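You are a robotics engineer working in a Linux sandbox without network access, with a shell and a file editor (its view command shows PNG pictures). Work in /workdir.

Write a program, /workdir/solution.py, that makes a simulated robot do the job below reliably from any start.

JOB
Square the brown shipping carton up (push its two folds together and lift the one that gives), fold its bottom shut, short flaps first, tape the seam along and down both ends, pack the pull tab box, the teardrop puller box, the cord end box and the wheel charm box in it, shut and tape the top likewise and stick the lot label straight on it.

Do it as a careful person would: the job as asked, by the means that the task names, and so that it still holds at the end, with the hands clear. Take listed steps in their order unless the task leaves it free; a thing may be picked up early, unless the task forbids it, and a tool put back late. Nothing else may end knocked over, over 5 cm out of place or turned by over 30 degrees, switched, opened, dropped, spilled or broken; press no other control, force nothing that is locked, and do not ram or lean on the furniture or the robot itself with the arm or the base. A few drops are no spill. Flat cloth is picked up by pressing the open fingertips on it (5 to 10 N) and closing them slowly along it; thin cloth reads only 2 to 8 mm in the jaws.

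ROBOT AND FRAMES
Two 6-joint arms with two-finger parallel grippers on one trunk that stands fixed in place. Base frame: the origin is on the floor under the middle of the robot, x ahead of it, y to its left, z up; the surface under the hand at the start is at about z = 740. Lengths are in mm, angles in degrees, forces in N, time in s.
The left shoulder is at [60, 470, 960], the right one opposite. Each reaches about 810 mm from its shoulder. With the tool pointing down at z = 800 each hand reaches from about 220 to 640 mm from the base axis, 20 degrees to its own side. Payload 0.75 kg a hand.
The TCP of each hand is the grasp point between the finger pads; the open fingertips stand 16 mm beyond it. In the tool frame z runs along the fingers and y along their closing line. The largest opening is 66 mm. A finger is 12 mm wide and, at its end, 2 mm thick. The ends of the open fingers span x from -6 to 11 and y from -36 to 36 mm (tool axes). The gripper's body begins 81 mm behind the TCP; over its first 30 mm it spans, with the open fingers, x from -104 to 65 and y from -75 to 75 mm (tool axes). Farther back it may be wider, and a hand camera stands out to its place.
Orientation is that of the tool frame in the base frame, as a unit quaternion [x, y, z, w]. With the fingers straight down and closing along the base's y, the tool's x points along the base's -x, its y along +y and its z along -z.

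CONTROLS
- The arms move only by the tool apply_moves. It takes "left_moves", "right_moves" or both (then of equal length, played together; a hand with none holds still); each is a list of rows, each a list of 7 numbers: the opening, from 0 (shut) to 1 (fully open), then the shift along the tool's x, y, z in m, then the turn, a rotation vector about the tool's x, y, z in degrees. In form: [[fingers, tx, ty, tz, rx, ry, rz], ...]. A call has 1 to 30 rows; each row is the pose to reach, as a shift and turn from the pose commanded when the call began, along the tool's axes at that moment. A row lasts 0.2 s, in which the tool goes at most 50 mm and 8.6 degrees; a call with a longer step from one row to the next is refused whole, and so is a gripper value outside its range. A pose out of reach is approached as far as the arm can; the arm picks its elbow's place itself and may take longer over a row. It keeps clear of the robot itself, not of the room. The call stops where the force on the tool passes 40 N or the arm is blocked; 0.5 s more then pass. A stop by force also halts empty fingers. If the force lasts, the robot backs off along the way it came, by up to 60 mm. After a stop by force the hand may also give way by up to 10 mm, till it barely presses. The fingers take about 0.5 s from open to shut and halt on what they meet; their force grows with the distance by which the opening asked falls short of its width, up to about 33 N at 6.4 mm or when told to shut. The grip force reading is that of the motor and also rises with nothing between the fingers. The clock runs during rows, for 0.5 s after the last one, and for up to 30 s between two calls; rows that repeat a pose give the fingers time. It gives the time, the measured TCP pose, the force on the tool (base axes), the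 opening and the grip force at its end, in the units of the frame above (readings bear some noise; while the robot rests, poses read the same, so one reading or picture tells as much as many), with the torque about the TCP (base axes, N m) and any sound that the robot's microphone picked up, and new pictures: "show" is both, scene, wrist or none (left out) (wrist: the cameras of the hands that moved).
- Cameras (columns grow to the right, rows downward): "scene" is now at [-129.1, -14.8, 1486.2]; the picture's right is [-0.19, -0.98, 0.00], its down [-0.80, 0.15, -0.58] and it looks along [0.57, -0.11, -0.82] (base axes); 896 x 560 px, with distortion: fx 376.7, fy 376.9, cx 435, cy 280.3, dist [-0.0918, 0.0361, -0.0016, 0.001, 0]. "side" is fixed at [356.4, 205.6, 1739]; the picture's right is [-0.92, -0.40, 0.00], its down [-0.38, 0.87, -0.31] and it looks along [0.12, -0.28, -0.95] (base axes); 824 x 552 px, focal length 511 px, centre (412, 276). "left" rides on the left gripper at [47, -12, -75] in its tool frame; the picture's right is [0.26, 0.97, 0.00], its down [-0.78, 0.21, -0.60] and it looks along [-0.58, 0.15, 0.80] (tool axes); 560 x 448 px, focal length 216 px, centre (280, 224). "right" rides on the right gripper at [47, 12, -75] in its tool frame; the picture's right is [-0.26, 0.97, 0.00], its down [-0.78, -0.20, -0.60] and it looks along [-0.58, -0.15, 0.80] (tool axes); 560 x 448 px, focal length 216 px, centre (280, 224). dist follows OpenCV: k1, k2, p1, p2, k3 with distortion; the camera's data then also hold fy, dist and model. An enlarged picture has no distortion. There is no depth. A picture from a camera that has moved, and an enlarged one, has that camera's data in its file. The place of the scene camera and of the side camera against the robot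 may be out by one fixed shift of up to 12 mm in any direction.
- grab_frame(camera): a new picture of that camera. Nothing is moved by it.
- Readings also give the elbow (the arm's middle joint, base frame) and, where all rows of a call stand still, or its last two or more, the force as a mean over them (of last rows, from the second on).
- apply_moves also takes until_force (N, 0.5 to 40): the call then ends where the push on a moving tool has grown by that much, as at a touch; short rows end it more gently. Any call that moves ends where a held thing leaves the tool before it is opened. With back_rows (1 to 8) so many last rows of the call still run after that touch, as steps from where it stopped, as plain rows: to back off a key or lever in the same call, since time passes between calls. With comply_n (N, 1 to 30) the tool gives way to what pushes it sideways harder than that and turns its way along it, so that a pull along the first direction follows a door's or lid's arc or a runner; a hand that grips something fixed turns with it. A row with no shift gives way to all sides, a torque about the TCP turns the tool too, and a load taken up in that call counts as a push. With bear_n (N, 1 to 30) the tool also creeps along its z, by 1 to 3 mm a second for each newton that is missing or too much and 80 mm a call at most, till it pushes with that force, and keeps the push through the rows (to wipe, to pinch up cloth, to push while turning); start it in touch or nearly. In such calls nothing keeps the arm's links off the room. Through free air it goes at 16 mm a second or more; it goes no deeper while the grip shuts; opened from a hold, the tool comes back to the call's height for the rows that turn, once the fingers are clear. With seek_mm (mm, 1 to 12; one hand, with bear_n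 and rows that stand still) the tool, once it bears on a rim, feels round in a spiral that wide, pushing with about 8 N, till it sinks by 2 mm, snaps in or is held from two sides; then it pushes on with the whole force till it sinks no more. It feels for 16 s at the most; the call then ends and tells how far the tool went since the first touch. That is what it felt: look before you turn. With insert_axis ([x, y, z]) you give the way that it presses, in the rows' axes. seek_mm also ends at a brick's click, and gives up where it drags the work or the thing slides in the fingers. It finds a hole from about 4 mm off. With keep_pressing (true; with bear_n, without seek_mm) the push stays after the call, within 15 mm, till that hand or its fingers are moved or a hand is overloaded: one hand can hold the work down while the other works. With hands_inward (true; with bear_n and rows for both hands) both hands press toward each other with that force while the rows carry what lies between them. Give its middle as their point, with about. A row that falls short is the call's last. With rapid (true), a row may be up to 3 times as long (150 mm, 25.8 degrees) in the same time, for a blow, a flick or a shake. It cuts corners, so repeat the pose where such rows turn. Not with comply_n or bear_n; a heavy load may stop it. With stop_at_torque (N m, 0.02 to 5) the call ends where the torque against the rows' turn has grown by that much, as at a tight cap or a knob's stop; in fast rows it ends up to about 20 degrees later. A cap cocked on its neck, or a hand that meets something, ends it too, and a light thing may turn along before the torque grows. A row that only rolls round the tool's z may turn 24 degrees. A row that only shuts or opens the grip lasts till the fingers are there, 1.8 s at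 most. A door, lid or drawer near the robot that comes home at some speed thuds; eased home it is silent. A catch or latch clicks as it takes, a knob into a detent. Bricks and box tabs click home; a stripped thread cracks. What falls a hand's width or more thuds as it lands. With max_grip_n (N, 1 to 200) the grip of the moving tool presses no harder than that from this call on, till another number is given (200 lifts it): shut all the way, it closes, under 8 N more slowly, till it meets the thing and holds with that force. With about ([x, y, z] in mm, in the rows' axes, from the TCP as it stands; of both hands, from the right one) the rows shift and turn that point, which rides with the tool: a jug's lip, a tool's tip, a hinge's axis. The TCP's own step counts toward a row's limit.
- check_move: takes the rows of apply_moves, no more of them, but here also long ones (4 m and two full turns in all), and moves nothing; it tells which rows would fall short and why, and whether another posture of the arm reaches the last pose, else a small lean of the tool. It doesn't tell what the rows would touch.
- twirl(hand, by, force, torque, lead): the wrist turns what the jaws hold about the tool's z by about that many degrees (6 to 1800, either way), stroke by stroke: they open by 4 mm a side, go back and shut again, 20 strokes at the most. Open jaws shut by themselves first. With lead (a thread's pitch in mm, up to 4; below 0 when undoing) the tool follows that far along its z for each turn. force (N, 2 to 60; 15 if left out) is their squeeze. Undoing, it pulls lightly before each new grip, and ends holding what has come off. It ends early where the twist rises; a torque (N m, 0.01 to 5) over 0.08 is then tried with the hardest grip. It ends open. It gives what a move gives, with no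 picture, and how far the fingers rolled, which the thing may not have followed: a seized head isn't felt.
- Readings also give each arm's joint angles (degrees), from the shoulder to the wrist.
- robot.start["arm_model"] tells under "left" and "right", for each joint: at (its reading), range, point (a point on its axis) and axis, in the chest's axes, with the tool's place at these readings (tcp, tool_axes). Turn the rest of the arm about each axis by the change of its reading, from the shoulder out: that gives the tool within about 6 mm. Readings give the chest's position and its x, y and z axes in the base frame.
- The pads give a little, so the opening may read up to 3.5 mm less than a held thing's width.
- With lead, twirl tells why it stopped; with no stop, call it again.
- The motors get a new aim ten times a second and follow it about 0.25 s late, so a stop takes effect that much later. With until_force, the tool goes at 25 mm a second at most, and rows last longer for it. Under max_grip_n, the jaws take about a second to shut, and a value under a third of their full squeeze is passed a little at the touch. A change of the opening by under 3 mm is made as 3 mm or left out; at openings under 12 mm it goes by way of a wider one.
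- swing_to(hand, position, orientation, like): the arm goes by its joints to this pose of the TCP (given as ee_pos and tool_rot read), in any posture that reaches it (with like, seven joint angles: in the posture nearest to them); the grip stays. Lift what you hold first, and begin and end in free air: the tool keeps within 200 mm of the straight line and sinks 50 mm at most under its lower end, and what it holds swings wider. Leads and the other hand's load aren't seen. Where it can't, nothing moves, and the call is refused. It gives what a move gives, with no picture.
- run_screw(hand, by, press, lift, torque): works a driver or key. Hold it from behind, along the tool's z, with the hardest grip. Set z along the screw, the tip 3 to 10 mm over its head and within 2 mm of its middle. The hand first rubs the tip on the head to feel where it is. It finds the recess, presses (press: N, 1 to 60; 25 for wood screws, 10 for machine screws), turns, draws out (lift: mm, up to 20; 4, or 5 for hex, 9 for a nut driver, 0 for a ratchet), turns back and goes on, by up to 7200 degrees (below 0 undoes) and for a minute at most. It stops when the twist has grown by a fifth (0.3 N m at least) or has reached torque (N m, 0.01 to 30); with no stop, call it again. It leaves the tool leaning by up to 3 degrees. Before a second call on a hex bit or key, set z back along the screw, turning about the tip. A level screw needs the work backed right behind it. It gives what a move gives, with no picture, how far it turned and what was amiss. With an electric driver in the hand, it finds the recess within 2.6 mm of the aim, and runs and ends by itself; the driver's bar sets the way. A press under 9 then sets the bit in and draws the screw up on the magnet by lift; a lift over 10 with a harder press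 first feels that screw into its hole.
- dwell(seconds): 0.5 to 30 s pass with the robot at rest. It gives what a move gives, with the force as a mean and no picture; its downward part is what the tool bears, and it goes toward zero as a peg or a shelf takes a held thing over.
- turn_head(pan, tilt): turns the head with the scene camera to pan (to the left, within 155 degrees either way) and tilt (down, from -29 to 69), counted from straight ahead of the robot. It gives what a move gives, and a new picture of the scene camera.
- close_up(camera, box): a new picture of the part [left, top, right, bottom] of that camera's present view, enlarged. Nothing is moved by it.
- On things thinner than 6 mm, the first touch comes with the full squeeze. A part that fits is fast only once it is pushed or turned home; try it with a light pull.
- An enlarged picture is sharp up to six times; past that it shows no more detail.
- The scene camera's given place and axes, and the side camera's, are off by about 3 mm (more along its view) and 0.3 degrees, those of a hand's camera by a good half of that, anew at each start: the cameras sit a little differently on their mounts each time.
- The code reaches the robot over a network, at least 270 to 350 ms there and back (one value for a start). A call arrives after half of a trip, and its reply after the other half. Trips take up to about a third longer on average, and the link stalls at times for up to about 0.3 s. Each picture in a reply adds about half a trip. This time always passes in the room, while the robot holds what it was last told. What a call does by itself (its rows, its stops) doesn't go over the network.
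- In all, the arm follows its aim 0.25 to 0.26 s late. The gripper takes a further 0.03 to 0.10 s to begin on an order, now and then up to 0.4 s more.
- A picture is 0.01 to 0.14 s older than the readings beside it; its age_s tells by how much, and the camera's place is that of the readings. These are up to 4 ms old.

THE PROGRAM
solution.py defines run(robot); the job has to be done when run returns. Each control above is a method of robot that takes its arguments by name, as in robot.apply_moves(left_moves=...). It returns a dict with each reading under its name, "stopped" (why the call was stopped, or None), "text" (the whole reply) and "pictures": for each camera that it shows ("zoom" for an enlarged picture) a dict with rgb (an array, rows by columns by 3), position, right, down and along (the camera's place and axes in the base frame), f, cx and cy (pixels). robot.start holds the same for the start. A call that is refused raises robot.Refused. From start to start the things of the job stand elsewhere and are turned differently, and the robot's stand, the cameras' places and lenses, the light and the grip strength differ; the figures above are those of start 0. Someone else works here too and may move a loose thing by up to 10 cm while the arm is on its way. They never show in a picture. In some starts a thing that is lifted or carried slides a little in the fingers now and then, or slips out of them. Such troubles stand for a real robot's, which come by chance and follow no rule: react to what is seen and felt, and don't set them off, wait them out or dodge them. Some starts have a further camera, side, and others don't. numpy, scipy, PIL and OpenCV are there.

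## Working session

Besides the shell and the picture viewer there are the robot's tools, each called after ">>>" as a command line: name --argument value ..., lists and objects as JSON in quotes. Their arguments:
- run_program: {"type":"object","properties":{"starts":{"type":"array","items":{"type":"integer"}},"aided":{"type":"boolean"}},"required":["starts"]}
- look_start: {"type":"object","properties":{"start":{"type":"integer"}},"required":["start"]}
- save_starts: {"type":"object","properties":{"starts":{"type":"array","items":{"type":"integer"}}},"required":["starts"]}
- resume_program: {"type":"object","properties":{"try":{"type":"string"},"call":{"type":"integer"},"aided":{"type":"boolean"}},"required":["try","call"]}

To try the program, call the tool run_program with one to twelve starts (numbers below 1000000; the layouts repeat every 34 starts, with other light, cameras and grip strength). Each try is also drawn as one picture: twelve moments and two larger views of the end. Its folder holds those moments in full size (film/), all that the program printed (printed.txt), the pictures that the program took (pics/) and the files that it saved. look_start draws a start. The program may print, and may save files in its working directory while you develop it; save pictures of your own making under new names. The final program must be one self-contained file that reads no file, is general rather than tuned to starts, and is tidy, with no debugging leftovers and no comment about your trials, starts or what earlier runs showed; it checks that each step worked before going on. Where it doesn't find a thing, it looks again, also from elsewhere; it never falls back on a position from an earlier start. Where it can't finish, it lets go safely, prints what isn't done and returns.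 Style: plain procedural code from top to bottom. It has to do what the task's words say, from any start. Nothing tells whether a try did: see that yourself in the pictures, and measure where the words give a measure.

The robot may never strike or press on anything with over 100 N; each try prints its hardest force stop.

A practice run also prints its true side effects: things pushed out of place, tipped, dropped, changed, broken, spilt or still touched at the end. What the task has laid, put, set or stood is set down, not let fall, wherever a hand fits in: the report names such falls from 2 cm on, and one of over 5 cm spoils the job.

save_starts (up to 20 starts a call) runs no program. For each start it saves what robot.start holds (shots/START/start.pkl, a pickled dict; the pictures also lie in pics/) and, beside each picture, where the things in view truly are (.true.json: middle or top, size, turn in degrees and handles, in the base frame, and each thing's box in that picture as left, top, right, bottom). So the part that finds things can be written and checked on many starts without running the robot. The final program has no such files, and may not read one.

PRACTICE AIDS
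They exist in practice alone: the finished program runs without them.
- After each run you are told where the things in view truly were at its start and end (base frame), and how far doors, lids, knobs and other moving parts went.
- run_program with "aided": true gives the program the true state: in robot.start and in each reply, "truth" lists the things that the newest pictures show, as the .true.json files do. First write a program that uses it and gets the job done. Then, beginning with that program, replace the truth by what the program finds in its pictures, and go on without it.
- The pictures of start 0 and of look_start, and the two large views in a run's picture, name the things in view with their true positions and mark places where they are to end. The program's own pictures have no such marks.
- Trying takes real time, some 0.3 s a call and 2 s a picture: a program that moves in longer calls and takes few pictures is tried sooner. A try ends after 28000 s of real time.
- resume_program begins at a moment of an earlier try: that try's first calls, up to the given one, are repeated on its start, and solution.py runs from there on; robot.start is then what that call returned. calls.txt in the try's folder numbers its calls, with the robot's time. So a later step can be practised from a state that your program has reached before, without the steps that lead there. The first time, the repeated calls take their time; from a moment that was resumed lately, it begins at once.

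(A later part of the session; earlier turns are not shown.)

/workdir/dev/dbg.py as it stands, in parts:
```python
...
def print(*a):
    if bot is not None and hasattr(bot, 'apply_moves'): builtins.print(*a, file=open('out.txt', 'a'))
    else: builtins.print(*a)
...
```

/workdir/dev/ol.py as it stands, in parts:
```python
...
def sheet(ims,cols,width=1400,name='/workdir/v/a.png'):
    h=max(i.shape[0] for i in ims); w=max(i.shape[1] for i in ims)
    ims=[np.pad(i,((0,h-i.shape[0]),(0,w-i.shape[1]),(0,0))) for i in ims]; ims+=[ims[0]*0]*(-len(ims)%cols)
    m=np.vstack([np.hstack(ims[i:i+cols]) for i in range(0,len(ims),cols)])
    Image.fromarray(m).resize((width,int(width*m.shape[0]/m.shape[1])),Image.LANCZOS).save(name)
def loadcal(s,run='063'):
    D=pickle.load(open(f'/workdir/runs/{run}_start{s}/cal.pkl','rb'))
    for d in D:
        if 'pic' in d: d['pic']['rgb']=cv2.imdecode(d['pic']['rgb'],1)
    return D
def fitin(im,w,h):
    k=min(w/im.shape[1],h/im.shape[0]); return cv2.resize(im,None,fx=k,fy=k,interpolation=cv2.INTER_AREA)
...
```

```bash
cd /workdir; cat dev/vision.py; cat dev/t1.py; cat dev/t5.py; cat dev/c2.py; cat dev/ol.py
```

```text
# ---------------------------------------------------------------- pictures

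eyes = {}


def mount_eye(camera, picture):
    """Notes a camera's lens and its place: on its hand, or in the base frame for the scene camera."""
    p, R = arm[camera]['read'] if camera in arm else (np.zeros(3), np.eye(3))
    eyes[camera] = dict(position=R.T @ (vec(picture['position']) - p), f=picture['f'], centre=vec(picture['cx'], picture['cy']),
                        axes=R.T @ np.column_stack([picture[k] for k in ('right', 'down', 'along')]),
                        size=vec(picture['rgb'].shape[1::-1]))


def project(view, points):
    local = (vec(points) - view['position']) @ view['axes']
    return local[:, :2] / np.maximum(local[:, 2:], 20) * view['f'] + view['centre']


def cast(view, pixels, z):
    """Where the lines of sight through these pixels meet the level z."""
    rays = np.column_stack([(pixels - view['centre']) / view['f'], np.ones(len(pixels))]) @ view['axes'].T
    return view['position'] + rays * ((z - view['position'][2]) / np.minimum(rays[:, 2], -.01))[:, None]


def develop(view, picture):
    rgb = cv2.GaussianBlur(picture['rgb'].astype(np.float32), (0, 0), 1) + 4
    r, g, b = np.moveaxis(rgb, 2, 0)
    view.update(f=picture['f'], centre=vec(picture['cx'], picture['cy']), red=np.log(r / g), warm=np.log(g / b),
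                light=rgb.mean(2), brown=r - b)
    return view


def look(camera, points, margin=25):
    """An enlarged picture round these points (margin in mm), with its hues and the camera's true pose."""
    view = dict(eyes[camera])
    if camera in arm:
        p, R = arm[camera]['at'], arm[camera]['facing']
        view.update(position=p + R @ view['position'], axes=R @ view['axes'])
    pixels = project(view, points)
    margin *= view['f'] / np.linalg.norm(np.mean(points, 0) - view['position'])
    box = np.r_[np.clip(pixels.min(0) - margin, 0, view['size'] - 40), np.clip(pixels.max(0) + margin, 40, view['size'])]
    return develop(view, bot.close_up(camera=camera, box=[int(v) for v in box])['pictures']['zoom'])


def hue(view, name):
    """The pixels that show card (taped or not), or one of the plain colours."""
    red, warm, light = view['red'], view['warm'], view['light']
    return {'card': (red > .04) & (red < .6) & (warm > .2) & (red < warm + .05) & (light > 35),
            'orange': (red > .2) & (warm > .62) & (red < warm - .2),
            'yellow': (red > -.08) & (red < .27) & (warm > .72),
            'green': (red < -.4) & (warm > .2),
            'red': (red > .55) & (warm < .5),
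            'grey': (np.abs(red + .07) < .1) & (np.abs(warm - .07) < .13) & (light > 60)}[name]


def morph(mask, how, size):
    return cv2.morphologyEx(mask.astype(np.uint8), how, cv2.getStructuringElement(cv2.MORPH_ELLIPSE, (int(size) | 1,) * 2)) > 0


def cover(view, parts):
    """The pixels that these convex parts would cover."""
    mask = np.zeros(view['light'].shape, np.uint8)
    for part in parts:
        cv2.fillConvexPoly(mask, cv2.convexHull(np.clip(project(view, part), -5000, 5000).astype(np.int32)), 1)
    return mask > 0


def outlines(mask, least=300):
    """The outlines of a mask's patches, largest first."""
    tidy = morph(morph(mask, cv2.MORPH_OPEN, 3), cv2.MORPH_CLOSE, 5)
    found = cv2.findContours(tidy.astype(np.uint8), cv2.RETR_EXTERNAL, cv2.CHAIN_APPROX_NONE)[0]
    return [c[:, 0] for c in sorted(found, key=cv2.contourArea, reverse=True) if cv2.contourArea(c) > least]


def rim(view, mask, parts, hidden=None):
    """Edge pixels of the mask's patches that lie mostly on these parts, without those next to the dark robot."""
    expected = cover(view, parts)
    if (mask & expected).sum() < 200:
        return np.zeros((0, 2))
    if hidden is None:
        hidden = morph(~mask & (view['light'] < .62 * np.median(view['light'][mask & expected])), cv2.MORPH_OPEN, 13)
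    hidden = morph(hidden, cv2.MORPH_DILATE, 11)
    hidden[:3], hidden[-3:], hidden[:, :3], hidden[:, -3:] = True, True, True, True
    found = [np.zeros((0, 2), int)]
    for line in outlines(mask):
        patch = cv2.fillPoly(np.zeros(mask.shape, np.uint8), [line], 1) > 0
        if (patch & expected).sum() > .35 * min(patch.sum(), expected.sum()):
            found.append(line[~hidden[line[:, 1], line[:, 0]]])
    return np.vstack(found)[::4] + .5


def gaps(view, edge, parts):
    """How far (about in mm) each edge pixel lies outside the silhouette of these convex parts."""
    each = []
    for part in parts:
        pixels = project(view, part)
        hull = pixels[cv2.convexHull(pixels.astype(np.float32), returnPoints=False)[:, 0]]
        normal = (np.roll(hull, -1, 0) - hull)[:, ::-1] * [1, -1]
        normal /= np.linalg.norm(normal, axis=1, keepdims=True) + 1e-9
        each.append((edge @ normal.T - (hull * normal).sum(1)).max(1))
    return (np.min(each, 0) + .5) * np.linalg.norm(parts[0][0] - view['position']) / view['f']


def solve(misses, guess, scales=(12, 4, 1)):
    """Least squares that heeds outliers less and less."""
    for scale in scales:
        guess = least_squares(misses, guess, loss='cauchy', f_scale=scale, diff_step=None, max_nfev=20, ftol=1e-4).x
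    return guess


def block(xs, ys, zs):
    return vec([(x, y, z) for x in xs for y in ys for z in zs])


def placed(parts, pose):
    """Parts shifted and turned by a pose (x, y, yaw)."""
    return [part @ rz(pose[2]).T + [pose[0], pose[1], 0] for part in parts]
import os
exec(open('/workdir/dev/ol.py').read()); exec(open('/workdir/dev/vision.py').read())
import time; TH=float(os.environ.get("TH",.55)); REP=int(os.environ.get("REP",30))
class F: pass
def flat_parts(d):
    L,Lf,Rr,Rf,xs,xl,zl,zm,zr=d
    top=lambda P:np.column_stack([P[:,:2],np.interp(P[:,1],[-260,-40,110],[zr,zm,zl])])
    return [top(block((-45.5,45.5),(Rr,-40,L),(0,))),top(block((-xs,xs),(Rf,-40,Lf),(0,))),top(block((-xl,xl),(Rf,-43),(0,))),block((-xl,xl),(-107,Lf),(743.6,))]
D0=vec(eval(os.environ.get('D0','111.3,107,-260.5,-257,117.3,121,745,752,751')))
def prep(s):
    D=loadcal(s); f=F(); f.start=D[1]['start']; start_arms(f)
    for h in HANDS: mount_eye(h,{**D[1]['mounts'][h],'rgb':np.zeros((448,560,3))})
    mount_eye('scene',D[0]['pic'])
    t=D[1]['truth']['C inside']; C=rz(t['yaw']+90); c=vec(t['top'][0], t['top'][1], 0)+C@vec(40, 0, 0); pose=vec(c[0],c[1],t['yaw']+90)
    V=[]
    for d in D:
        if d['tag'] in('flat','left','right'):
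            cam=d['tag'] if d['tag']!='flat' else 'scene'; v=dict(eyes[cam]); v['cam']=cam
            if cam!='scene': v.update(position=d['at']+d['facing']@v['position'],axes=d['facing']@v['axes'],q=d['q'],at=d['at'],facing=d['facing'])
            develop(v,d['pic']); parts=placed(flat_parts(D0),pose); m=hue(v,'card')&(v['warm']<.62)
            m&=v["brown"]>TH*np.median(v['brown'][m&cover(v,parts)]); v['edge']=rim(v,m,parts); v['rgb']=d['pic']['rgb']; V.append(v)
    return D,V,pose
def viewed(v,x,off):
    """x: 6 mount errors"""
    e=eyes[v['cam']]; p,R=np.zeros(3),np.eye(3)
    if v['cam']!='scene':
        (p0,R0,_,_),(p1,R1,_,_)=forward(v['cam'],v['q']),forward(v['cam'],v['q']+off); p=v['at']+p1-p0; R=R1@R0.T@v['facing']
    return {**v,'position':p+R@(e['position']+x[:3]),'axes':R@rot(x[3:])@e['axes']}
def misses(x,V,dims):
    parts=placed(flat_parts(dims),x[:3]); out=[]
    for v in V:
        k={'scene':3,'left':9,'right':21}[v['cam']]
        out.append(gaps(viewed(v,x[k:k+6],x[k+6:k+12]),v['edge'],parts) if len(v['edge']) else np.zeros(0))
    return out
PRIOR=np.r_[[50]*3,[7]*3,[.3]*3,([1.7]*3+[.17]*3+[3]*6)*2]
if __name__=='__main__':
  np.set_printoptions(precision=2)
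  for s in map(int,sys.argv[1:]):
    D,V,pose=prep(s); x0=np.r_[pose,np.zeros(30)]; t0=time.time()
    x=solve(lambda x:np.r_[np.concatenate(misses(x,V,D0)),np.tile((x-x0)/PRIOR*.25,REP*4)],x0)
    e=misses(x,V,D0); print(s,'%.0fs'%(time.time()-t0),'pose err',x[:3]-pose,'scene',x[3:9],'med',np.median(np.abs(np.concatenate(e))).round(2)); print('   L',x[9:12].round(1),x[15:21],'R',x[21:24].round(1),x[27:])
    y=solve(lambda y:np.r_[np.concatenate(misses(y[:33],V,y[33:])),np.tile((y[:33]-x0)/np.r_[.4,.4,.3,PRIOR[3:]]*.25,REP*4),(y[33:]-D0)/3],np.r_[x,D0],(1,)); print('   dims',y[33:],'med',np.median(np.abs(np.concatenate(misses(y[:33],V,y[33:])))).round(2))
  ims=[]
  for v in V[:9]:
    k={'scene':3,'left':9,'right':21}[v['cam']]; w=viewed(v,x[k:k+6],x[k+6:k+12]); im=v['rgb'].copy()
    for p,g in zip(v['edge'],gaps(w,v['edge'],placed(flat_parts(D0),x[:3]))): cv2.circle(im,tuple(map(int,p)),2,(0,255,0) if abs(g)<1 else (255,0,0) if g>0 else (0,0,255),-1)
    ims.append(fitin(im,560,448))
  sheet(ims,3,1400)
exec(open('/workdir/dev/t1.py').read().split("if __name__")[0])
np.set_printoptions(precision=2)
DD=vec(110.5,106,-260.7,-257.3,117.2,120.7,744.2,752,751.2)
def gn(f,x,x0,P,scales,w=1):
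    for sc in scales:
        r=f(x); J=np.column_stack([(f(x+d)-r)/1e-3 for d in np.eye(len(x))*1e-3]); W=w/(1+(r/sc)**2)/sc**2
        x=x-np.linalg.solve(J.T@(J*W[:,None])+np.diag(1/P**2),J.T@(W*r)+(x-x0)/P**2)
    r=f(x); return x,np.sum(np.log(1+(r/sc)**2))*w,np.sum(((x-x0)/P)**2)
for s in map(int,sys.argv[1:]):
    D,V,pose=prep(s); x0=np.r_[pose,np.zeros(30)]; f=lambda x:np.concatenate(misses(x,V,DD))
    for P in (PRIOR,np.r_[.3,.3,.3,PRIOR[3:]]):
        x,c,pc=gn(f,x0,x0,P,[12,12,8,6,4,3,2,2,1.5]+[1]*12,.12)
        print(s,'cost %.0f %.0f'%(c,pc),'pose err',x[:3]-pose,'scene',x[3:9],'L',x[15:21],'R',x[27:33])
        print('      ',vec([np.median(np.abs(a)) for a in misses(x,V,DD)]).round(1).tolist())
import pickle
VIEWS={'left':[(280,70,990,20),(380,30,940,30),(440,30,940,50),(460,80,930,-40),(340,170,910,-50),(410,100,990,-130),(450,30,1020,-160)],
 'right':[(280,-480,950,-40),(440,-340,1010,-110),(330,-300,990,-110),(370,-260,970,-30),(400,-340,920,60),(410,-280,930,90),(380,-360,980,140)]}
PARK={'left':vec(240,520,1040),'right':vec(240,-520,1040)}
data=[]
def keep(tag,p,**k):
    p=dict(p); p['rgb']=cv2.imencode('.png',p['rgb'])[1]; data.append(dict(tag=tag,pic=p,**k))
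def zoom(cam,c,P,margin):
    uv=dproj({**c,'dist':None},P); H,W=c['rgb'].shape[:2]
    lo=np.clip(uv.min(0)-margin,0,[W-20,H-20]); hi=np.clip(uv.max(0)+margin,20,[W,H])
    return bot.close_up(camera=cam,box=[int(lo[0]),int(lo[1]),int(hi[0]),int(hi[1])])['pictures']['zoom']
def cube(c,r,z=(740,800)): return vec([[c[0]+a,c[1]+b,k] for a in(-r,r) for b in(-r,r) for k in z])
def run(robot):
    start_arms(robot)
    for h in HANDS: restart(h)
    move(*[via(h,PARK[h],DOWN,1) for h in HANDS])
    if DRY: C=np.eye(3); W=lambda x,y,z:vec(470+x,-100+y,z)
    else:
        sc=bot.turn_head(pan=-7,tilt=52)['pictures']['scene']; keep('scene',sc)
        C,W=flat_truth(); data.append(dict(tag='truth',truth=dict(T),start={k:v for k,v in robot.start.items() if k!='pictures'},mounts={h:{k:v for k,v in robot.start['pictures'][h].items() if k!='rgb'} for h in HANDS}))
        keep('table',zoom('scene',sc,[[170,-700,740],[170,560,740],[800,-700,820],[800,560,820]],0))
    K=vec([W(-122,110,745),W(122,110,745),W(122,-260,748),W(-122,-260,748)])
    if not DRY:
        keep('flat',zoom('scene',sc,K,25))
        for n,r in (('red tape gun',170),('lot label',100),('pull tab box',80),('teardrop puller box',80),('cord end box',80),('wheel charm box',80)):
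            if n in T: keep(n,zoom('scene',sc,cube(T[n]['centre'],r),0))
    for i in range(7):
        ways=[]
        for h in HANDS:
            *p,roll=VIEWS[h][i]; p=vec(p); ways.append(via(h,p,axes(K.mean(0)-p,np.cross(UP,p-arm[h]['points'][1]))@rz(roll)@ry(22))+[to()])
        move(*ways)
        for h in HANDS:
            if DRY: continue
            a=arm[h]; m=robot.start['pictures'][h]; R0=Rotation.from_quat(robot.start[h+'_tool_rot']).as_matrix(); Q=a['read'][1]@R0.T
            c={**m,'position':a['read'][0]+Q@(m['position']-robot.start[h+'_ee_pos']),**{k:Q@m[k] for k in('right','down','along')}}
            P=K[(K-c['position'])@c['along']>30]
            keep(h,zoom(h,c,P,45),q=a['angles'],at=a['at'],facing=a['facing'])
    move(*[via(h,PARK[h],DOWN,1) for h in HANDS])
    if not DRY: pickle.dump(data,open('cal.pkl','wb'))
import pickle,numpy as np,cv2,sys,json,glob
from PIL import Image
exec(open('/workdir/dev/core.py').read())
np.set_printoptions(precision=1,suppress=True,linewidth=200)
_s=open('/workdir/dev/dbg.py').read(); exec('def dproj'+_s.split('def dproj')[1].split('def dsave')[0])
def sheet(ims,cols,width=1400,name='/workdir/v/a.png'):
    h=max(i.shape[0] for i in ims); w=max(i.shape[1] for i in ims)
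    ims=[np.pad(i,((0,h-i.shape[0]),(0,w-i.shape[1]),(0,0))) for i in ims]; ims+=[ims[0]*0]*(-len(ims)%cols)
    m=np.vstack([np.hstack(ims[i:i+cols]) for i in range(0,len(ims),cols)])
    Image.fromarray(m).resize((width,int(width*m.shape[0]/m.shape[1])),Image.LANCZOS).save(name)
def loadcal(s,run='063'):
    D=pickle.load(open(f'/workdir/runs/{run}_start{s}/cal.pkl','rb'))
    for d in D:
        if 'pic' in d: d['pic']['rgb']=cv2.imdecode(d['pic']['rgb'],1)
    return D
def fitin(im,w,h):
    k=min(w/im.shape[1],h/im.shape[0]); return cv2.resize(im,None,fx=k,fy=k,interpolation=cv2.INTER_AREA)
def rectify(c,o,ex,ey,xr,yr,s=3,grid=20):
    xs=np.arange(xr[0],xr[1],1/s); ys=np.arange(yr[1],yr[0],-1/s)
    X,Y=np.meshgrid(xs,ys); P=vec(o)+X.reshape(-1,1)*vec(ex)+Y.reshape(-1,1)*vec(ey)
    uv=dproj(c,P).reshape(X.shape+(2,)).astype(np.float32)-0.5
    im=cv2.remap(c['rgb'],uv[...,0],uv[...,1],cv2.INTER_CUBIC)
    if grid:
        ov=im.copy()
        for x in range(int(np.ceil(xr[0]/grid)*grid),int(xr[1]),grid):
            u=int((x-xr[0])*s); cv2.line(ov,(u,0),(u,im.shape[0]),(0,255,255),1); cv2.putText(im,str(x),(u+1,10),0,.35,(255,255,0),1); cv2.putText(ov,str(x),(u+1,10),0,.35,(255,255,0),1)
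        for y in range(int(np.ceil(yr[0]/grid)*grid),int(yr[1]),grid):
            v=int((yr[1]-y)*s); cv2.line(ov,(0,v),(im.shape[1],v),(0,255,255),1); cv2.putText(im,str(y),(0,v-1),0,.35,(255,255,0),1); cv2.putText(ov,str(y),(0,v-1),0,.35,(255,255,0),1)
        im=cv2.addWeighted(im,.8,ov,.2,0)
    return im
```

```bash
cd /workdir; echo ------; cat dev/e7.py; echo ------; cat dev/e16.py; echo ------; cat dev/e29.py; echo -----; cat dev/e31.py; echo -----; cat dev/e32.py; echo ----; cat dev/e33.py; echo ----; cat dev/dry.py; cat dev/lay.py
```

```text
------
def wall_now():
    angs()
    return T['C left wall']['now'] if 'C left wall' in T else T['C right wall']['now'] if 'C right wall' in T else 180-T['C back wall']['now']
def hook(W,f,dz,out=0,x=-30):
    K=vec(0,-110-150*cosd(f)-4*sind(f),744+150*sind(f)-4*cosd(f)+dz)
    e=np.interp(f,[2,25],[4,14]); a=max(f,54)
    return W(*(K+e*vec(0,cosd(a),-sind(a))+out*vec(0,-sind(a),-cosd(a))+[x,0,0]))
def run(robot):
    start_arms(robot)
    swing('left',[300,300,1000],DOWN); swing('right',[300,-400,1000],DOWN)
    C,W=flat_truth()
    RL=C@ry(-45)@rz(-90)@DOWN; RR=C@rx(30)@DOWN
    arm['left']['contact']=vec(2.5,2*np.sign(-RL[2,1]),16); arm['right']['contact']=vec(2.5,-33,16)
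    y=-22
    move([to(W(-142,y,820),RL,0),to(W(-142,y,770))],[to(W(-30,-275,820),RR),to(W(-30,-275,770))]); rep('left',J=1); rep('right')
    move(to(W(-142,y,755)),to(W(-30,-275,755)),step=5); rep('left'); rep('right')
    feel({'left':-UP,'right':-UP},hold=2); z={h:point(h)[2] for h in HANDS}; print(z)
    lift=6.5
    for k in range(4):
        go('left',[to(W(-142,y,z['left']+lift+6),push=[0,0,0]),to(W(-142,y,z['left']+lift+6)),to(W(-132,y,z['left']+lift))],step=4); rep('left')
        go('left',to(W(-114,y,z['left']+lift)),step=3); rep('left'); angs()
        snap('left',f'l0{k}',point('left'),60)
        go('left',to(aim('left')+C@vec(3,0,-4)),step=2); rep('left')
        feel({'left':-UP},hold=5); rep('left')
        h=point('left')[2]-z['left']; print('height',h)
        snap('left',f'l1{k}',point('left'),60)
        C,W=flat_truth()
        if 2<h<7: break
        lift+=-3 if h>7 else 1
        go('left',to(aim('left')+[0,0,10],push=[0,0,0]))
    go('left',to(push=[0,0,-9])); dz=z['right']-740
    mark('lip')
    go('right',to(hook(W,2,dz,-1),push=C@vec(-.5,1.5,0)),step=3)
    f=2
    for top in (50,70,90,110,130,150):
        go('right',[to(hook(W,a,dz),push=C@vec(0,1,0)) for a in np.arange(f+3,top+3,5)],step=10); rep('right',top); wall_now()
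        if top in(90,150): snap('scene',f's{top}',W(0,-40,790),600)
        low=max(top-70,2)
        go('right',[to(hook(W,a,dz),push=[0,0,0]) for a in np.arange(top,low-1,-4)],step=10); f=low
        print('rest',wall_now())
    bot.dwell(seconds=10); wall_now()
    snap('scene','s0',W(0,-40,790),600)
    mark('over')
------
def run(robot):
    resume(robot)
    move([to(push=[0,0,0]),to(aim('left')+[-20,0,8]),to(aim('left')+[-60,30,60]),to([330,280,960])],[to(aim('right')+[0,-40,30]),to([350,-260,960])])
    for h in HANDS: swing(h,arm[h]['p'],arm[h]['R'])
    expect([529,-21,818],[0,1,0],[1,0,0])
    c,F=carton_pose(); C=rz(np.degrees(np.arctan2(F[1,2],F[0,2]))); a=arm['right']; a['contact']=vec(2.5,0,6)
    R0=C@axes([cosd(30),sind(30),0],[0,0,-1]); g=C@vec(-108,0,76.5)
    go('right',[to(c+g-70*R0[:,2]+[0,0,30],R0,.6),to(c+g-40*R0[:,2]),to(c+g)],step=25)
    go('right',[to(g=0),to(),to(),to()])
    Q1=ry(90)@C.T; c1=vec(385,-45,862)
    go('right',to(c+g+[0,0,30]),step=10)
    go('right',[to(c+(c1-c)*f+[0,0,10+40*np.sin(np.pi*f*.9)]+rot(rotvec(Q1)*f)@g,rot(rotvec(Q1)*f)@R0) for f in (.25,.5,.75,1)],turn=5); carton_pose(); rep('right',J=1)
    go('right',to(c1+Q1@g-[0,0,3]),step=6); expect(c1,[0,1,0],-UP)
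    go('right',[to(g=.6),to(),to(),to(aim('right')-50*a['R'][:,2])],step=15)
    go('right',to([380,-260,1040],rx(30)@rz(90)@DOWN,1)); kframe()
    mark('stood')
    S={'left':1,'right':-1}
    for h in HANDS: arm[h]['contact']=vec(2.5,0,16)
    def lean(h,l): return axes(-S[h]*s*sind(l)-UP*cosd(l),S[h]*cx)
    def arc(h,f,r,off=0): return W(S[h]*(111-r*sind(f)+(7+off)*cosd(f)),0,903+r*cosd(f)+(7+off)*sind(f))
    for h,o in (('right','left'),('left','right')):
        K,W=kframe(); s,cx=K[:,0],K[:,1]
        move(**{o:[to(arc(o,0,-5,60)+[0,0,50],lean(o,55),1),to(arc(o,0,-5,0))],h:[to(arc(h,0,62,50)+[0,0,40],lean(h,55),1),to(arc(h,0,62,8))]}); rep(o,J=1); rep(h,J=1)
        for f in (5,10,15,20,30,45,60,75,90):
            go(h,[to(arc(h,f,62-f/6)),to()],step=5); print(f,'lag',(K.T@(point(h)-aim(h))),(K.T@(point(o)-aim(o))),'F',K.T@arm[h]['force'],K.T@arm[o]['force']); carton_pose()
        snap('side','d'+h,W(0,0,900),500)
        move(**{h:[to(arc(h,70,50,20)),to(arc(h,30,60,40))],o:[to(),to(aim(o)+40*S[o]*s)]}); carton_pose()
    mark('shorts')
    K,W=kframe(); s,cx=K[:,0],K[:,1]; RV=axes(-UP,s)
    for depth,gap in ((15,66),(25,66),(25,45),(25,32),(25,22),(25,14)):
        go('right',[to(W(-110,0,1010),RV,1),to(W(-90,0,980)),to(W(-90,0,905-depth))],step=12)
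        go('right',[to(W(-116+gap/2,0,905-depth),g=gap/66),to(),to()],step=5); rep('right',(depth,gap)); carton_pose()
        go('right',[to(W(-90,0,905-depth),g=1),to(),to(W(-90,0,980))],step=12); K,W=kframe(); s,cx=K[:,0],K[:,1]
    bot.dwell(seconds=15); carton_pose()
    mark('one')
------
SP={'p':(vec(360,410),90),'t':(vec(342,263),54),'c':(vec(470,410),90),'w':(vec(495,263),129)}
MARKS=('packed','shifted','shorts','shut','taped')
BOXES=['pull tab box','teardrop puller box','cord end box','wheel charm box']
def box_true(n):
    if DRY: return SP[n[0]]
    t=tru()[n]; return vec(t['centre'][:2]),t['yaw']
def boxes_now(): 
    if DRY: return
    tru(); K=np.column_stack([carton['s'],carton['c'],UP])
    print('   ',*[f"{n[0]} {K.T@(vec(T[n]['centre'])-carton['centre'])} y{T[n]['yaw']} t{T[n].get('tilt')}" for n in BOXES if n in T])
def run(robot):
    resume(robot); expect([375,50,788],[0,1,0],UP)
    go('right',via('right',vec(330,-380,1000),DOWN))
    s,c=see()
    for n,(at,floor,tilt) in zip(BOXES,((70,748,22),(0,744,0),(70,782,22),(0,778,0))):
        take_box(*box_true(n)); put_box(on(at,15,0),c,floor,955,tilt); check(n[:6]); boxes_now()
    check('packed'); snap('side','d1',on(0,0,830),400)
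    see(); goal=vec(378,-88,0),21; shift_carton(goal); boxes_now()
    expect([378,-88,788],[-.358,.934,0],UP); see()
    fold_short_flaps(830,goal); boxes_now()
    fold_long_flaps(834)
    take_gun(vec(512,-495,769),7)
    see()
    tape_seam(836)
    put_gun_back(vec(507,-491,769),7)
    snap('side','d0',on(0,0,836),400); others(); mark('back')
-----
MARKS=('gun','half')
def tr(tag=''):
    if DRY: return
    K=np.column_stack([carton['s'],carton['c'],UP]); tru(cams=('side',))
    if 'red tape gun' not in T: tru()
    g=T['red tape gun']; c=vec(g['centre']); d=unit(vec(g['handles'][0])-c); u=unit(UP-d*(UP@d)); v=np.cross(d,u); al=np.clip(cosd(g['tilt'])/u[2],-1,1)
    z=max((al*u+s*np.sqrt(1-al*al)*v for s in(1,-1)),key=lambda z:-z@arm['right']['facing'][:,2]); x=rot(-np.degrees(np.arctan2(-17.5,-93.7))*z)@d; G=np.column_stack([x,np.cross(z,x),z])
    print(f"{tag:6s} aim {K.T@(aim('right')-carton['centre'])} err {K.T@(point('right')-aim('right'))} roller {K.T@(c+G@ROLLER-carton['centre'])} a {np.degrees(np.arctan2(-G[2,0],-G[:,0]@K[:,0])):.0f} axis {np.round(K.T@z,2).tolist()}")
def run(robot):
    resume(robot); expect([378,-88,788],[-.358,.934,0],UP); top=836
    s,c=see(); take_gun(vec(512,-495,769),7); s,c=see(); a=arm['right']
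    go('right', via('right', on(-172, 0, top + 190), gun_leaning(68)))
    a['contact'] = ROLLER_IN_HAND
    go('right', [to(on(-152, 0, top - 25), gun_leaning(90)), to(on(-140, 0, top - 56))], step=20)
    settle('right'); check('gun')
    go('right', [to(on(-126, 0, top - 50)), to(on(-126, 0, top - 40),push=5 * s)], step=5); tr('touch')
    go('right', [to(on(-126, 0, top - 6))], step=5); tr('wall')
    go('right', [to(on(-126, 0, top + 16)), to(on(-108, 0, top + 20), push=[0, 0, 0]), to(on(-90, 0, top + 18))], step=5); tr('over')
    go('right', [to(on(-88, 0, top + 12)), to(on(-84, 0, top + 12),push=-6 * UP), to()], step=5); tr('edge')
    go('right', to(on(0, 0, top + 12), gun_leaning(90)), step=10)
    away = unit(.62 * s + .78 * c)
    go('left', [to(push=[0, 0, 0]), to(on(85, 15, top + 30)), to(on(66, 58, top + 30), leaning(-away, 50, np.cross(away, UP)), .45),
                to(on(62, 55, top + 4)), to(push=-14 * UP)], step=15)
    check('half')
    for x,l in ((30,75),(60,60),(75,52),(90,46),(105,42),(114,41)):
        go('right',to(on(x,0,top+12),gun_leaning(l),push=-6*UP),step=8,turn=4); tr()
    snap('side','d1',on(80,0,836),300); snap('right','d2',on(80,0,836),200)
    for t in (20,40,60,80,90):
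        n=s*sind(t)+UP*cosd(t); go('right',[to(on(114,0,top)+12*n+(2*s if t<90 else 0),gun_leaning(40),push=-4*n)],step=4); tr(f't{t}')
    for z in (8,16,30,48): go('right',[to(on(126,0,top-z))],step=5); tr()
    snap('side','d3',on(80,0,836),300); snap('right','d4',on(80,0,836),200)
    for lean in (45,50,55,60):
        go('right', [to(R=gun_leaning(lean)), to()], turn=3); tr('cut')
        if 'snap' in latest['text']: break
    go('right', [to(push=[0, 0, 0]), to(on(150, 0, top - 35), gun_leaning(65)), to(on(150, -10, top + 50), gun_leaning(75))], step=15)
    go('left', [to(push=[0, 0, 0]), to(aim('left') + 40 * UP + 30 * away), to(on(200, 150, top + 100))])
    go('right', [to(on(0, -20, top + 60), gun_leaning(90)), to(on(-130, -20, top + 60))])
    snap('side','d0',on(0,0,836),400)
-----
MARKS=()
def lab():
    if DRY: return
    tru(); 
    for n,t in T.items():
        if 'label' in n: print('   ',n,{k:v for k,v in t.items() if k not in('name','box')})
def run(robot):
    resume(robot); expect([377,-81,788],[-.358,.934,0],UP); top=836
    s,c=see(); lab()
    go('right',via('right',vec(330,-380,1000),DOWN))
    tip=vec(597,215,815); d=vec(1,0,0); a=arm['left']; a['contact']=PAD
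    snap('scene','d0',vec(650,215,800),220); snap('scene','d1',vec(730,-60,850),420)
    for sg in (1,-1):
        R=axes(d*cosd(24)-UP*sind(24),sg*UP); print(sg,posture('left',tip,R))
    R=axes(d*cosd(24)-UP*sind(24),UP)
    go('left',via('left',tip-70*d+90*UP,R,.6)+[to(tip-35*d+10*UP)]); settle('left'); rep('left',J=1)
    snap('left','d2'); snap('left','d3',tip+20*d,160)
    mark('before')
    go('left',[to(tip+12*d)],step=8); settle('left'); rep('left'); snap('left','d4',tip+20*d,120)
    go('left',SHUT_JAWS); rep('left'); lab(); snap('left','d5',tip+20*d,160)
    a['holds']='label'
    p=aim('left')
    for k,(b,u) in enumerate(((0,10),(15,25),(30,50),(50,90))):
        go('left',[to(p-b*d+u*UP),to()],step=6); rep('left'); lab(); snap('left',f'e{k}',point('left')+40*d,220)
    snap('scene','e4',point('left')+30*d,250); snap('side','e5',point('left')+30*d,250)
    mark('held')
----
MARKS=()
def lab():
    if DRY: return
    tru(); K=np.column_stack([carton['s'],carton['c'],UP]); t=T.get('lot label')
    if t: print('    label',K.T@(vec(t['centre'])-carton['centre']),'yaw',t['yaw']-carton['yaw'],t['tilt'],t['foot_top_z'],t['size'])
def run(robot):
    resume(robot); expect([377,-81,788],[-.358,.934,0],UP); top=836
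    s,c=see(); a=arm['left']
    snap('scene','d0',vec(740,-150,850),480); snap('scene','d1',vec(735,-200,790),200)
    def hold(l): return axes(-s*cosd(l)-UP*sind(l),UP)
    C=-25
    go('left',to(aim('left')+30*UP))
    go('left',via('left',on(45,C,top+95),hold(24))); settle('left'); rep('left',J=1); lab()
    snap('left','d2',point('left')-40*s,220); snap('scene','d3',on(0,0,top+30),300)
    mark('above')
    for k,(x,z) in enumerate(((38,72),(40,60),(44,45),(48,30),(51,18),(53,9))):
        go('left',[to(on(x,C,top+z)),to()],step=5); rep('left'); lab()
        if k%2: snap('scene',f'e{k}',on(20,C,top+10),200)
    mark('laid')
    arm['right']['contact']=TIP
    R=leaning(s,35,-c)
    go('right',via('right',on(-45,C,top+60),R,.6)+[to(on(-42,C,top+15))]); settle('right')
    go('right',[to(on(-42,C,top+1)),to(push=-5*UP),to()],step=5); rep('right'); lab()
    go('right',[to(on(0,C,top+1)),to()],step=5); rep('right'); lab(); snap('scene','f0',on(20,C,top+10),200)
    a['holds']=None
    go('left',[to(aim('left')+6*UP,g=.2),to(),to()],step=4); lab(); snap('scene','f1',on(20,C,top+10),200)
    go('left',[to(aim('left')+15*s),to()],step=4); lab(); snap('scene','f2',on(20,C,top+10),200)
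    go('left',[to(aim('left')+30*s+5*UP),to()],step=4); lab(); snap('scene','f3',on(20,C,top+10),200)
    go('left',to(on(200,50,top+100)))
    go('right',[to(on(54,C,top+1)),to()],step=5); rep('right'); lab()
    go('right',[to(push=[0,0,0]),to(on(40,C,top+40)),to(on(-150,-30,top+120))]); lab()
    snap('scene','f4',on(0,0,top),300); snap('side','f5',on(0,0,top),300)
----
"""dry.py [start]: plays solution.py on a kinematic stand-in; prints per-call joint margins where they are poor"""
import sys,pickle,builtins,traceback,numpy as np
G={'__name__':'sol'}; exec(compile(open('/workdir/solution.py').read(),'solution.py','exec'),G); globals().update({k:v for k,v in G.items() if k not in('print','__name__')})
VERB='-v' in sys.argv
class Dry:
    class Refused(Exception): pass
    def __init__(s,st):
        s.start=st; s.q={h:vec(st[h+'_joint angles'])[JOINTS] for h in HANDS}; s.t=0; s.g={h:1 for h in HANDS}; s.cmd={}
        start_arms(s)
        if 'STATE' in G:
            for h in HANDS: s.q[h]=vec(G['STATE'][h]['q'])-vec(G['STATE'][h].get('offset',[0]*6)); s.cmd[h]=tuple(map(vec,G['STATE'][h]['sent']))
            s.start={**st,**s.reply(),'arm_model':st['arm_model']}
    def reply(s):
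        r={'stopped':None,'text':'','time':s.t,'chest position':s.start['chest position']}
        for h in HANDS:
            p,R=forward(h,s.q[h])[:2]
            r.update({h+'_ee_pos':p,h+'_tool_rot':Rotation.from_matrix(R).as_quat(),h+'_joint angles':np.insert(s.q[h],2,0),h+'_wrist_force':np.zeros(3),h+'_torque':np.zeros(3),h+'_gripper_width':66*s.g[h],h+'_gripper_force':0})
        return r
    def line(s): return [f.lineno-OFFS for f in traceback.extract_stack() if f.filename=='solution.py' and f.lineno>OFFS][-2:]
    def apply_moves(s,**k):
        for h in HANDS:
            if h+'_moves' not in k: continue
            p0,R0=s.cmd[h]; Q=[s.q[h]]; miss=0
            for r in k[h+'_moves']:
                s.cmd[h]=p0+R0@vec(r[1:4])*1000,R0@rot(r[4:]); s.g[h]=r[0]; q,m=inverse(h,*s.cmd[h],Q[-1]); Q.append(q); miss=max(miss,m)
            Q=vec(Q); s.q[h]=Q[-1]; lo,hi=arm[h]['range']; mar=np.minimum(Q-lo,hi-Q).min(0); jump=np.abs(np.diff(Q,axis=0)).max()
            bad=[f'miss {miss:.0f}']*int(miss>1)+[f'elbow {Q[:,2].min():.0f}']*int(Q[:,2].min()<42)+[f'pitch {np.abs(Q[:,4]).min():.0f}']*int(np.abs(Q[:,4]).min()<17)+[f'j{mar.argmin()} margin {mar.min():.0f}']*int(mar.min()<8)+[f'jump {jump:.0f}']*int(jump>22)
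            if bad or VERB: print('L',s.line(),h[0],aim(h).round(),Q[-1].round(),*bad)
        s.t+=.2*len(r)+1; return s.reply()
    def swing_to(s,hand,position,orientation,like=None):
        s.cmd[hand]=vec(position),Rotation.from_quat(orientation).as_matrix(); s.q[hand],m=inverse(hand,*s.cmd[hand],vec(like)[JOINTS])
        if m>1 or VERB: print('L',s.line(),'swing',hand,s.q[hand].round(),round(m))
        return s.reply()
    def dwell(s,seconds): return s.reply()
OFFS=open('/workdir/solution.py').read().split('# ---- end of aids')[0].count('\n')+1+(2 if 'STATE' in G else 0)
G['DRY']=True; G['print']=lambda *a:None
for n in ('snap','mark','others','angs','rep'): G[n]=lambda *a,**k:None
G['carton_pose']=lambda show=True:G['EXPECT']
G['feel']=lambda *a,**k:True
st=pickle.load(open('/workdir/shots/29/start.pkl','rb'))
G['run'](Dry(st)); print('dry done')
import json,glob,numpy as np,cv2
def truth(s):
    T={}
    for f in glob.glob(f'/workdir/shots/{s}/pics/*.true.json'):
        t=json.load(open(f))
        for x in (t if isinstance(t,list) else t.get('things',t)): T[x['name'].replace('brown shipping carton','C')]=x
    return T
if __name__=='__main__':
    import pickle,sys
    sys.path.insert(0,'/workdir/dev'); from rect import *
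    tiles=[]
    for s in range(34):
        T=truth(s); st=pickle.load(open(f'/workdir/shots/{s}/start.pkl','rb'))
        f=lambda n:'%4d %4d %4d'%(*T[n]['centre'][:2],T[n]['yaw']) if n in T else '   -    -    -'
        print(s,'C',f('C'),'|gun',f('red tape gun'),'|fd',f('label feeder'),'side' in st['pictures'])
        c=st['pictures']['scene']
        im=rect(c,A(0,0,740),A(0,-1,0),A(1,0,0),(-600,750),(150,900),s=.24,grid=100)
        cv2.putText(im,str(s),(150,20),0,.6,(255,0,0),2); tiles.append(im)
    tiles+= [tiles[0]*0]
    Image.fromarray(np.vstack([np.hstack(tiles[i:i+5]) for i in range(0,35,5)])).save('/workdir/v/a.png')
```

View /workdir/start0/pics/000_scene.png

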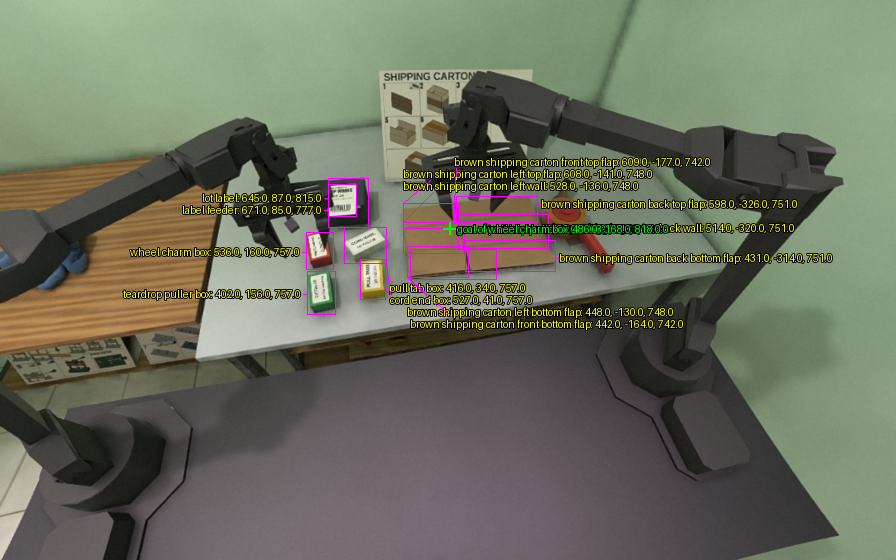

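```bash
cd /workdir; cat > /tmp/a.py <<'E'
exec(open('/workdir/dev/ol.py').read())
ims=[]
for s in (29,4,27,6,15,20,9,21):
    D={d['tag']:d for d in loadcal(s)}
    for n in ('pull tab box','teardrop puller box','cord end box','wheel charm box','lot label','red tape gun'):
        ims.append(fitin(D[n]['pic']['rgb'],260,190) if n in D else np.zeros((190,260,3),np.uint8))
    print(s,D['table']['pic']['rgb'].shape,D['table']['pic']['f'],D['scene']['pic']['f'],D['cord end box']['pic']['rgb'].shape,D['cord end box']['pic']['f'])
sheet(ims,6,1500)
E
python3 /tmp/a.py
```

```text
29 (563, 896, 3) 524.4 500.4 (563, 896, 3) 3128.3
4 (563, 896, 3) 525.0 425.9 (563, 896, 3) 2936.8
27 (563, 896, 3) 525.1 460.7 (563, 896, 3) 2836.1
6 (563, 896, 3) 524.6 407.6 (563, 896, 3) 2936.3
15 (563, 896, 3) 525.0 483.5 (563, 896, 3) 3284.5
20 (563, 896, 3) 523.8 476.4 (563, 896, 3) 3037.6
9 (563, 896, 3) 524.2 433.9 (563, 896, 3) 3015.2
21 (563, 896, 3) 524.9 450.0 (563, 896, 3) 2969.2
```

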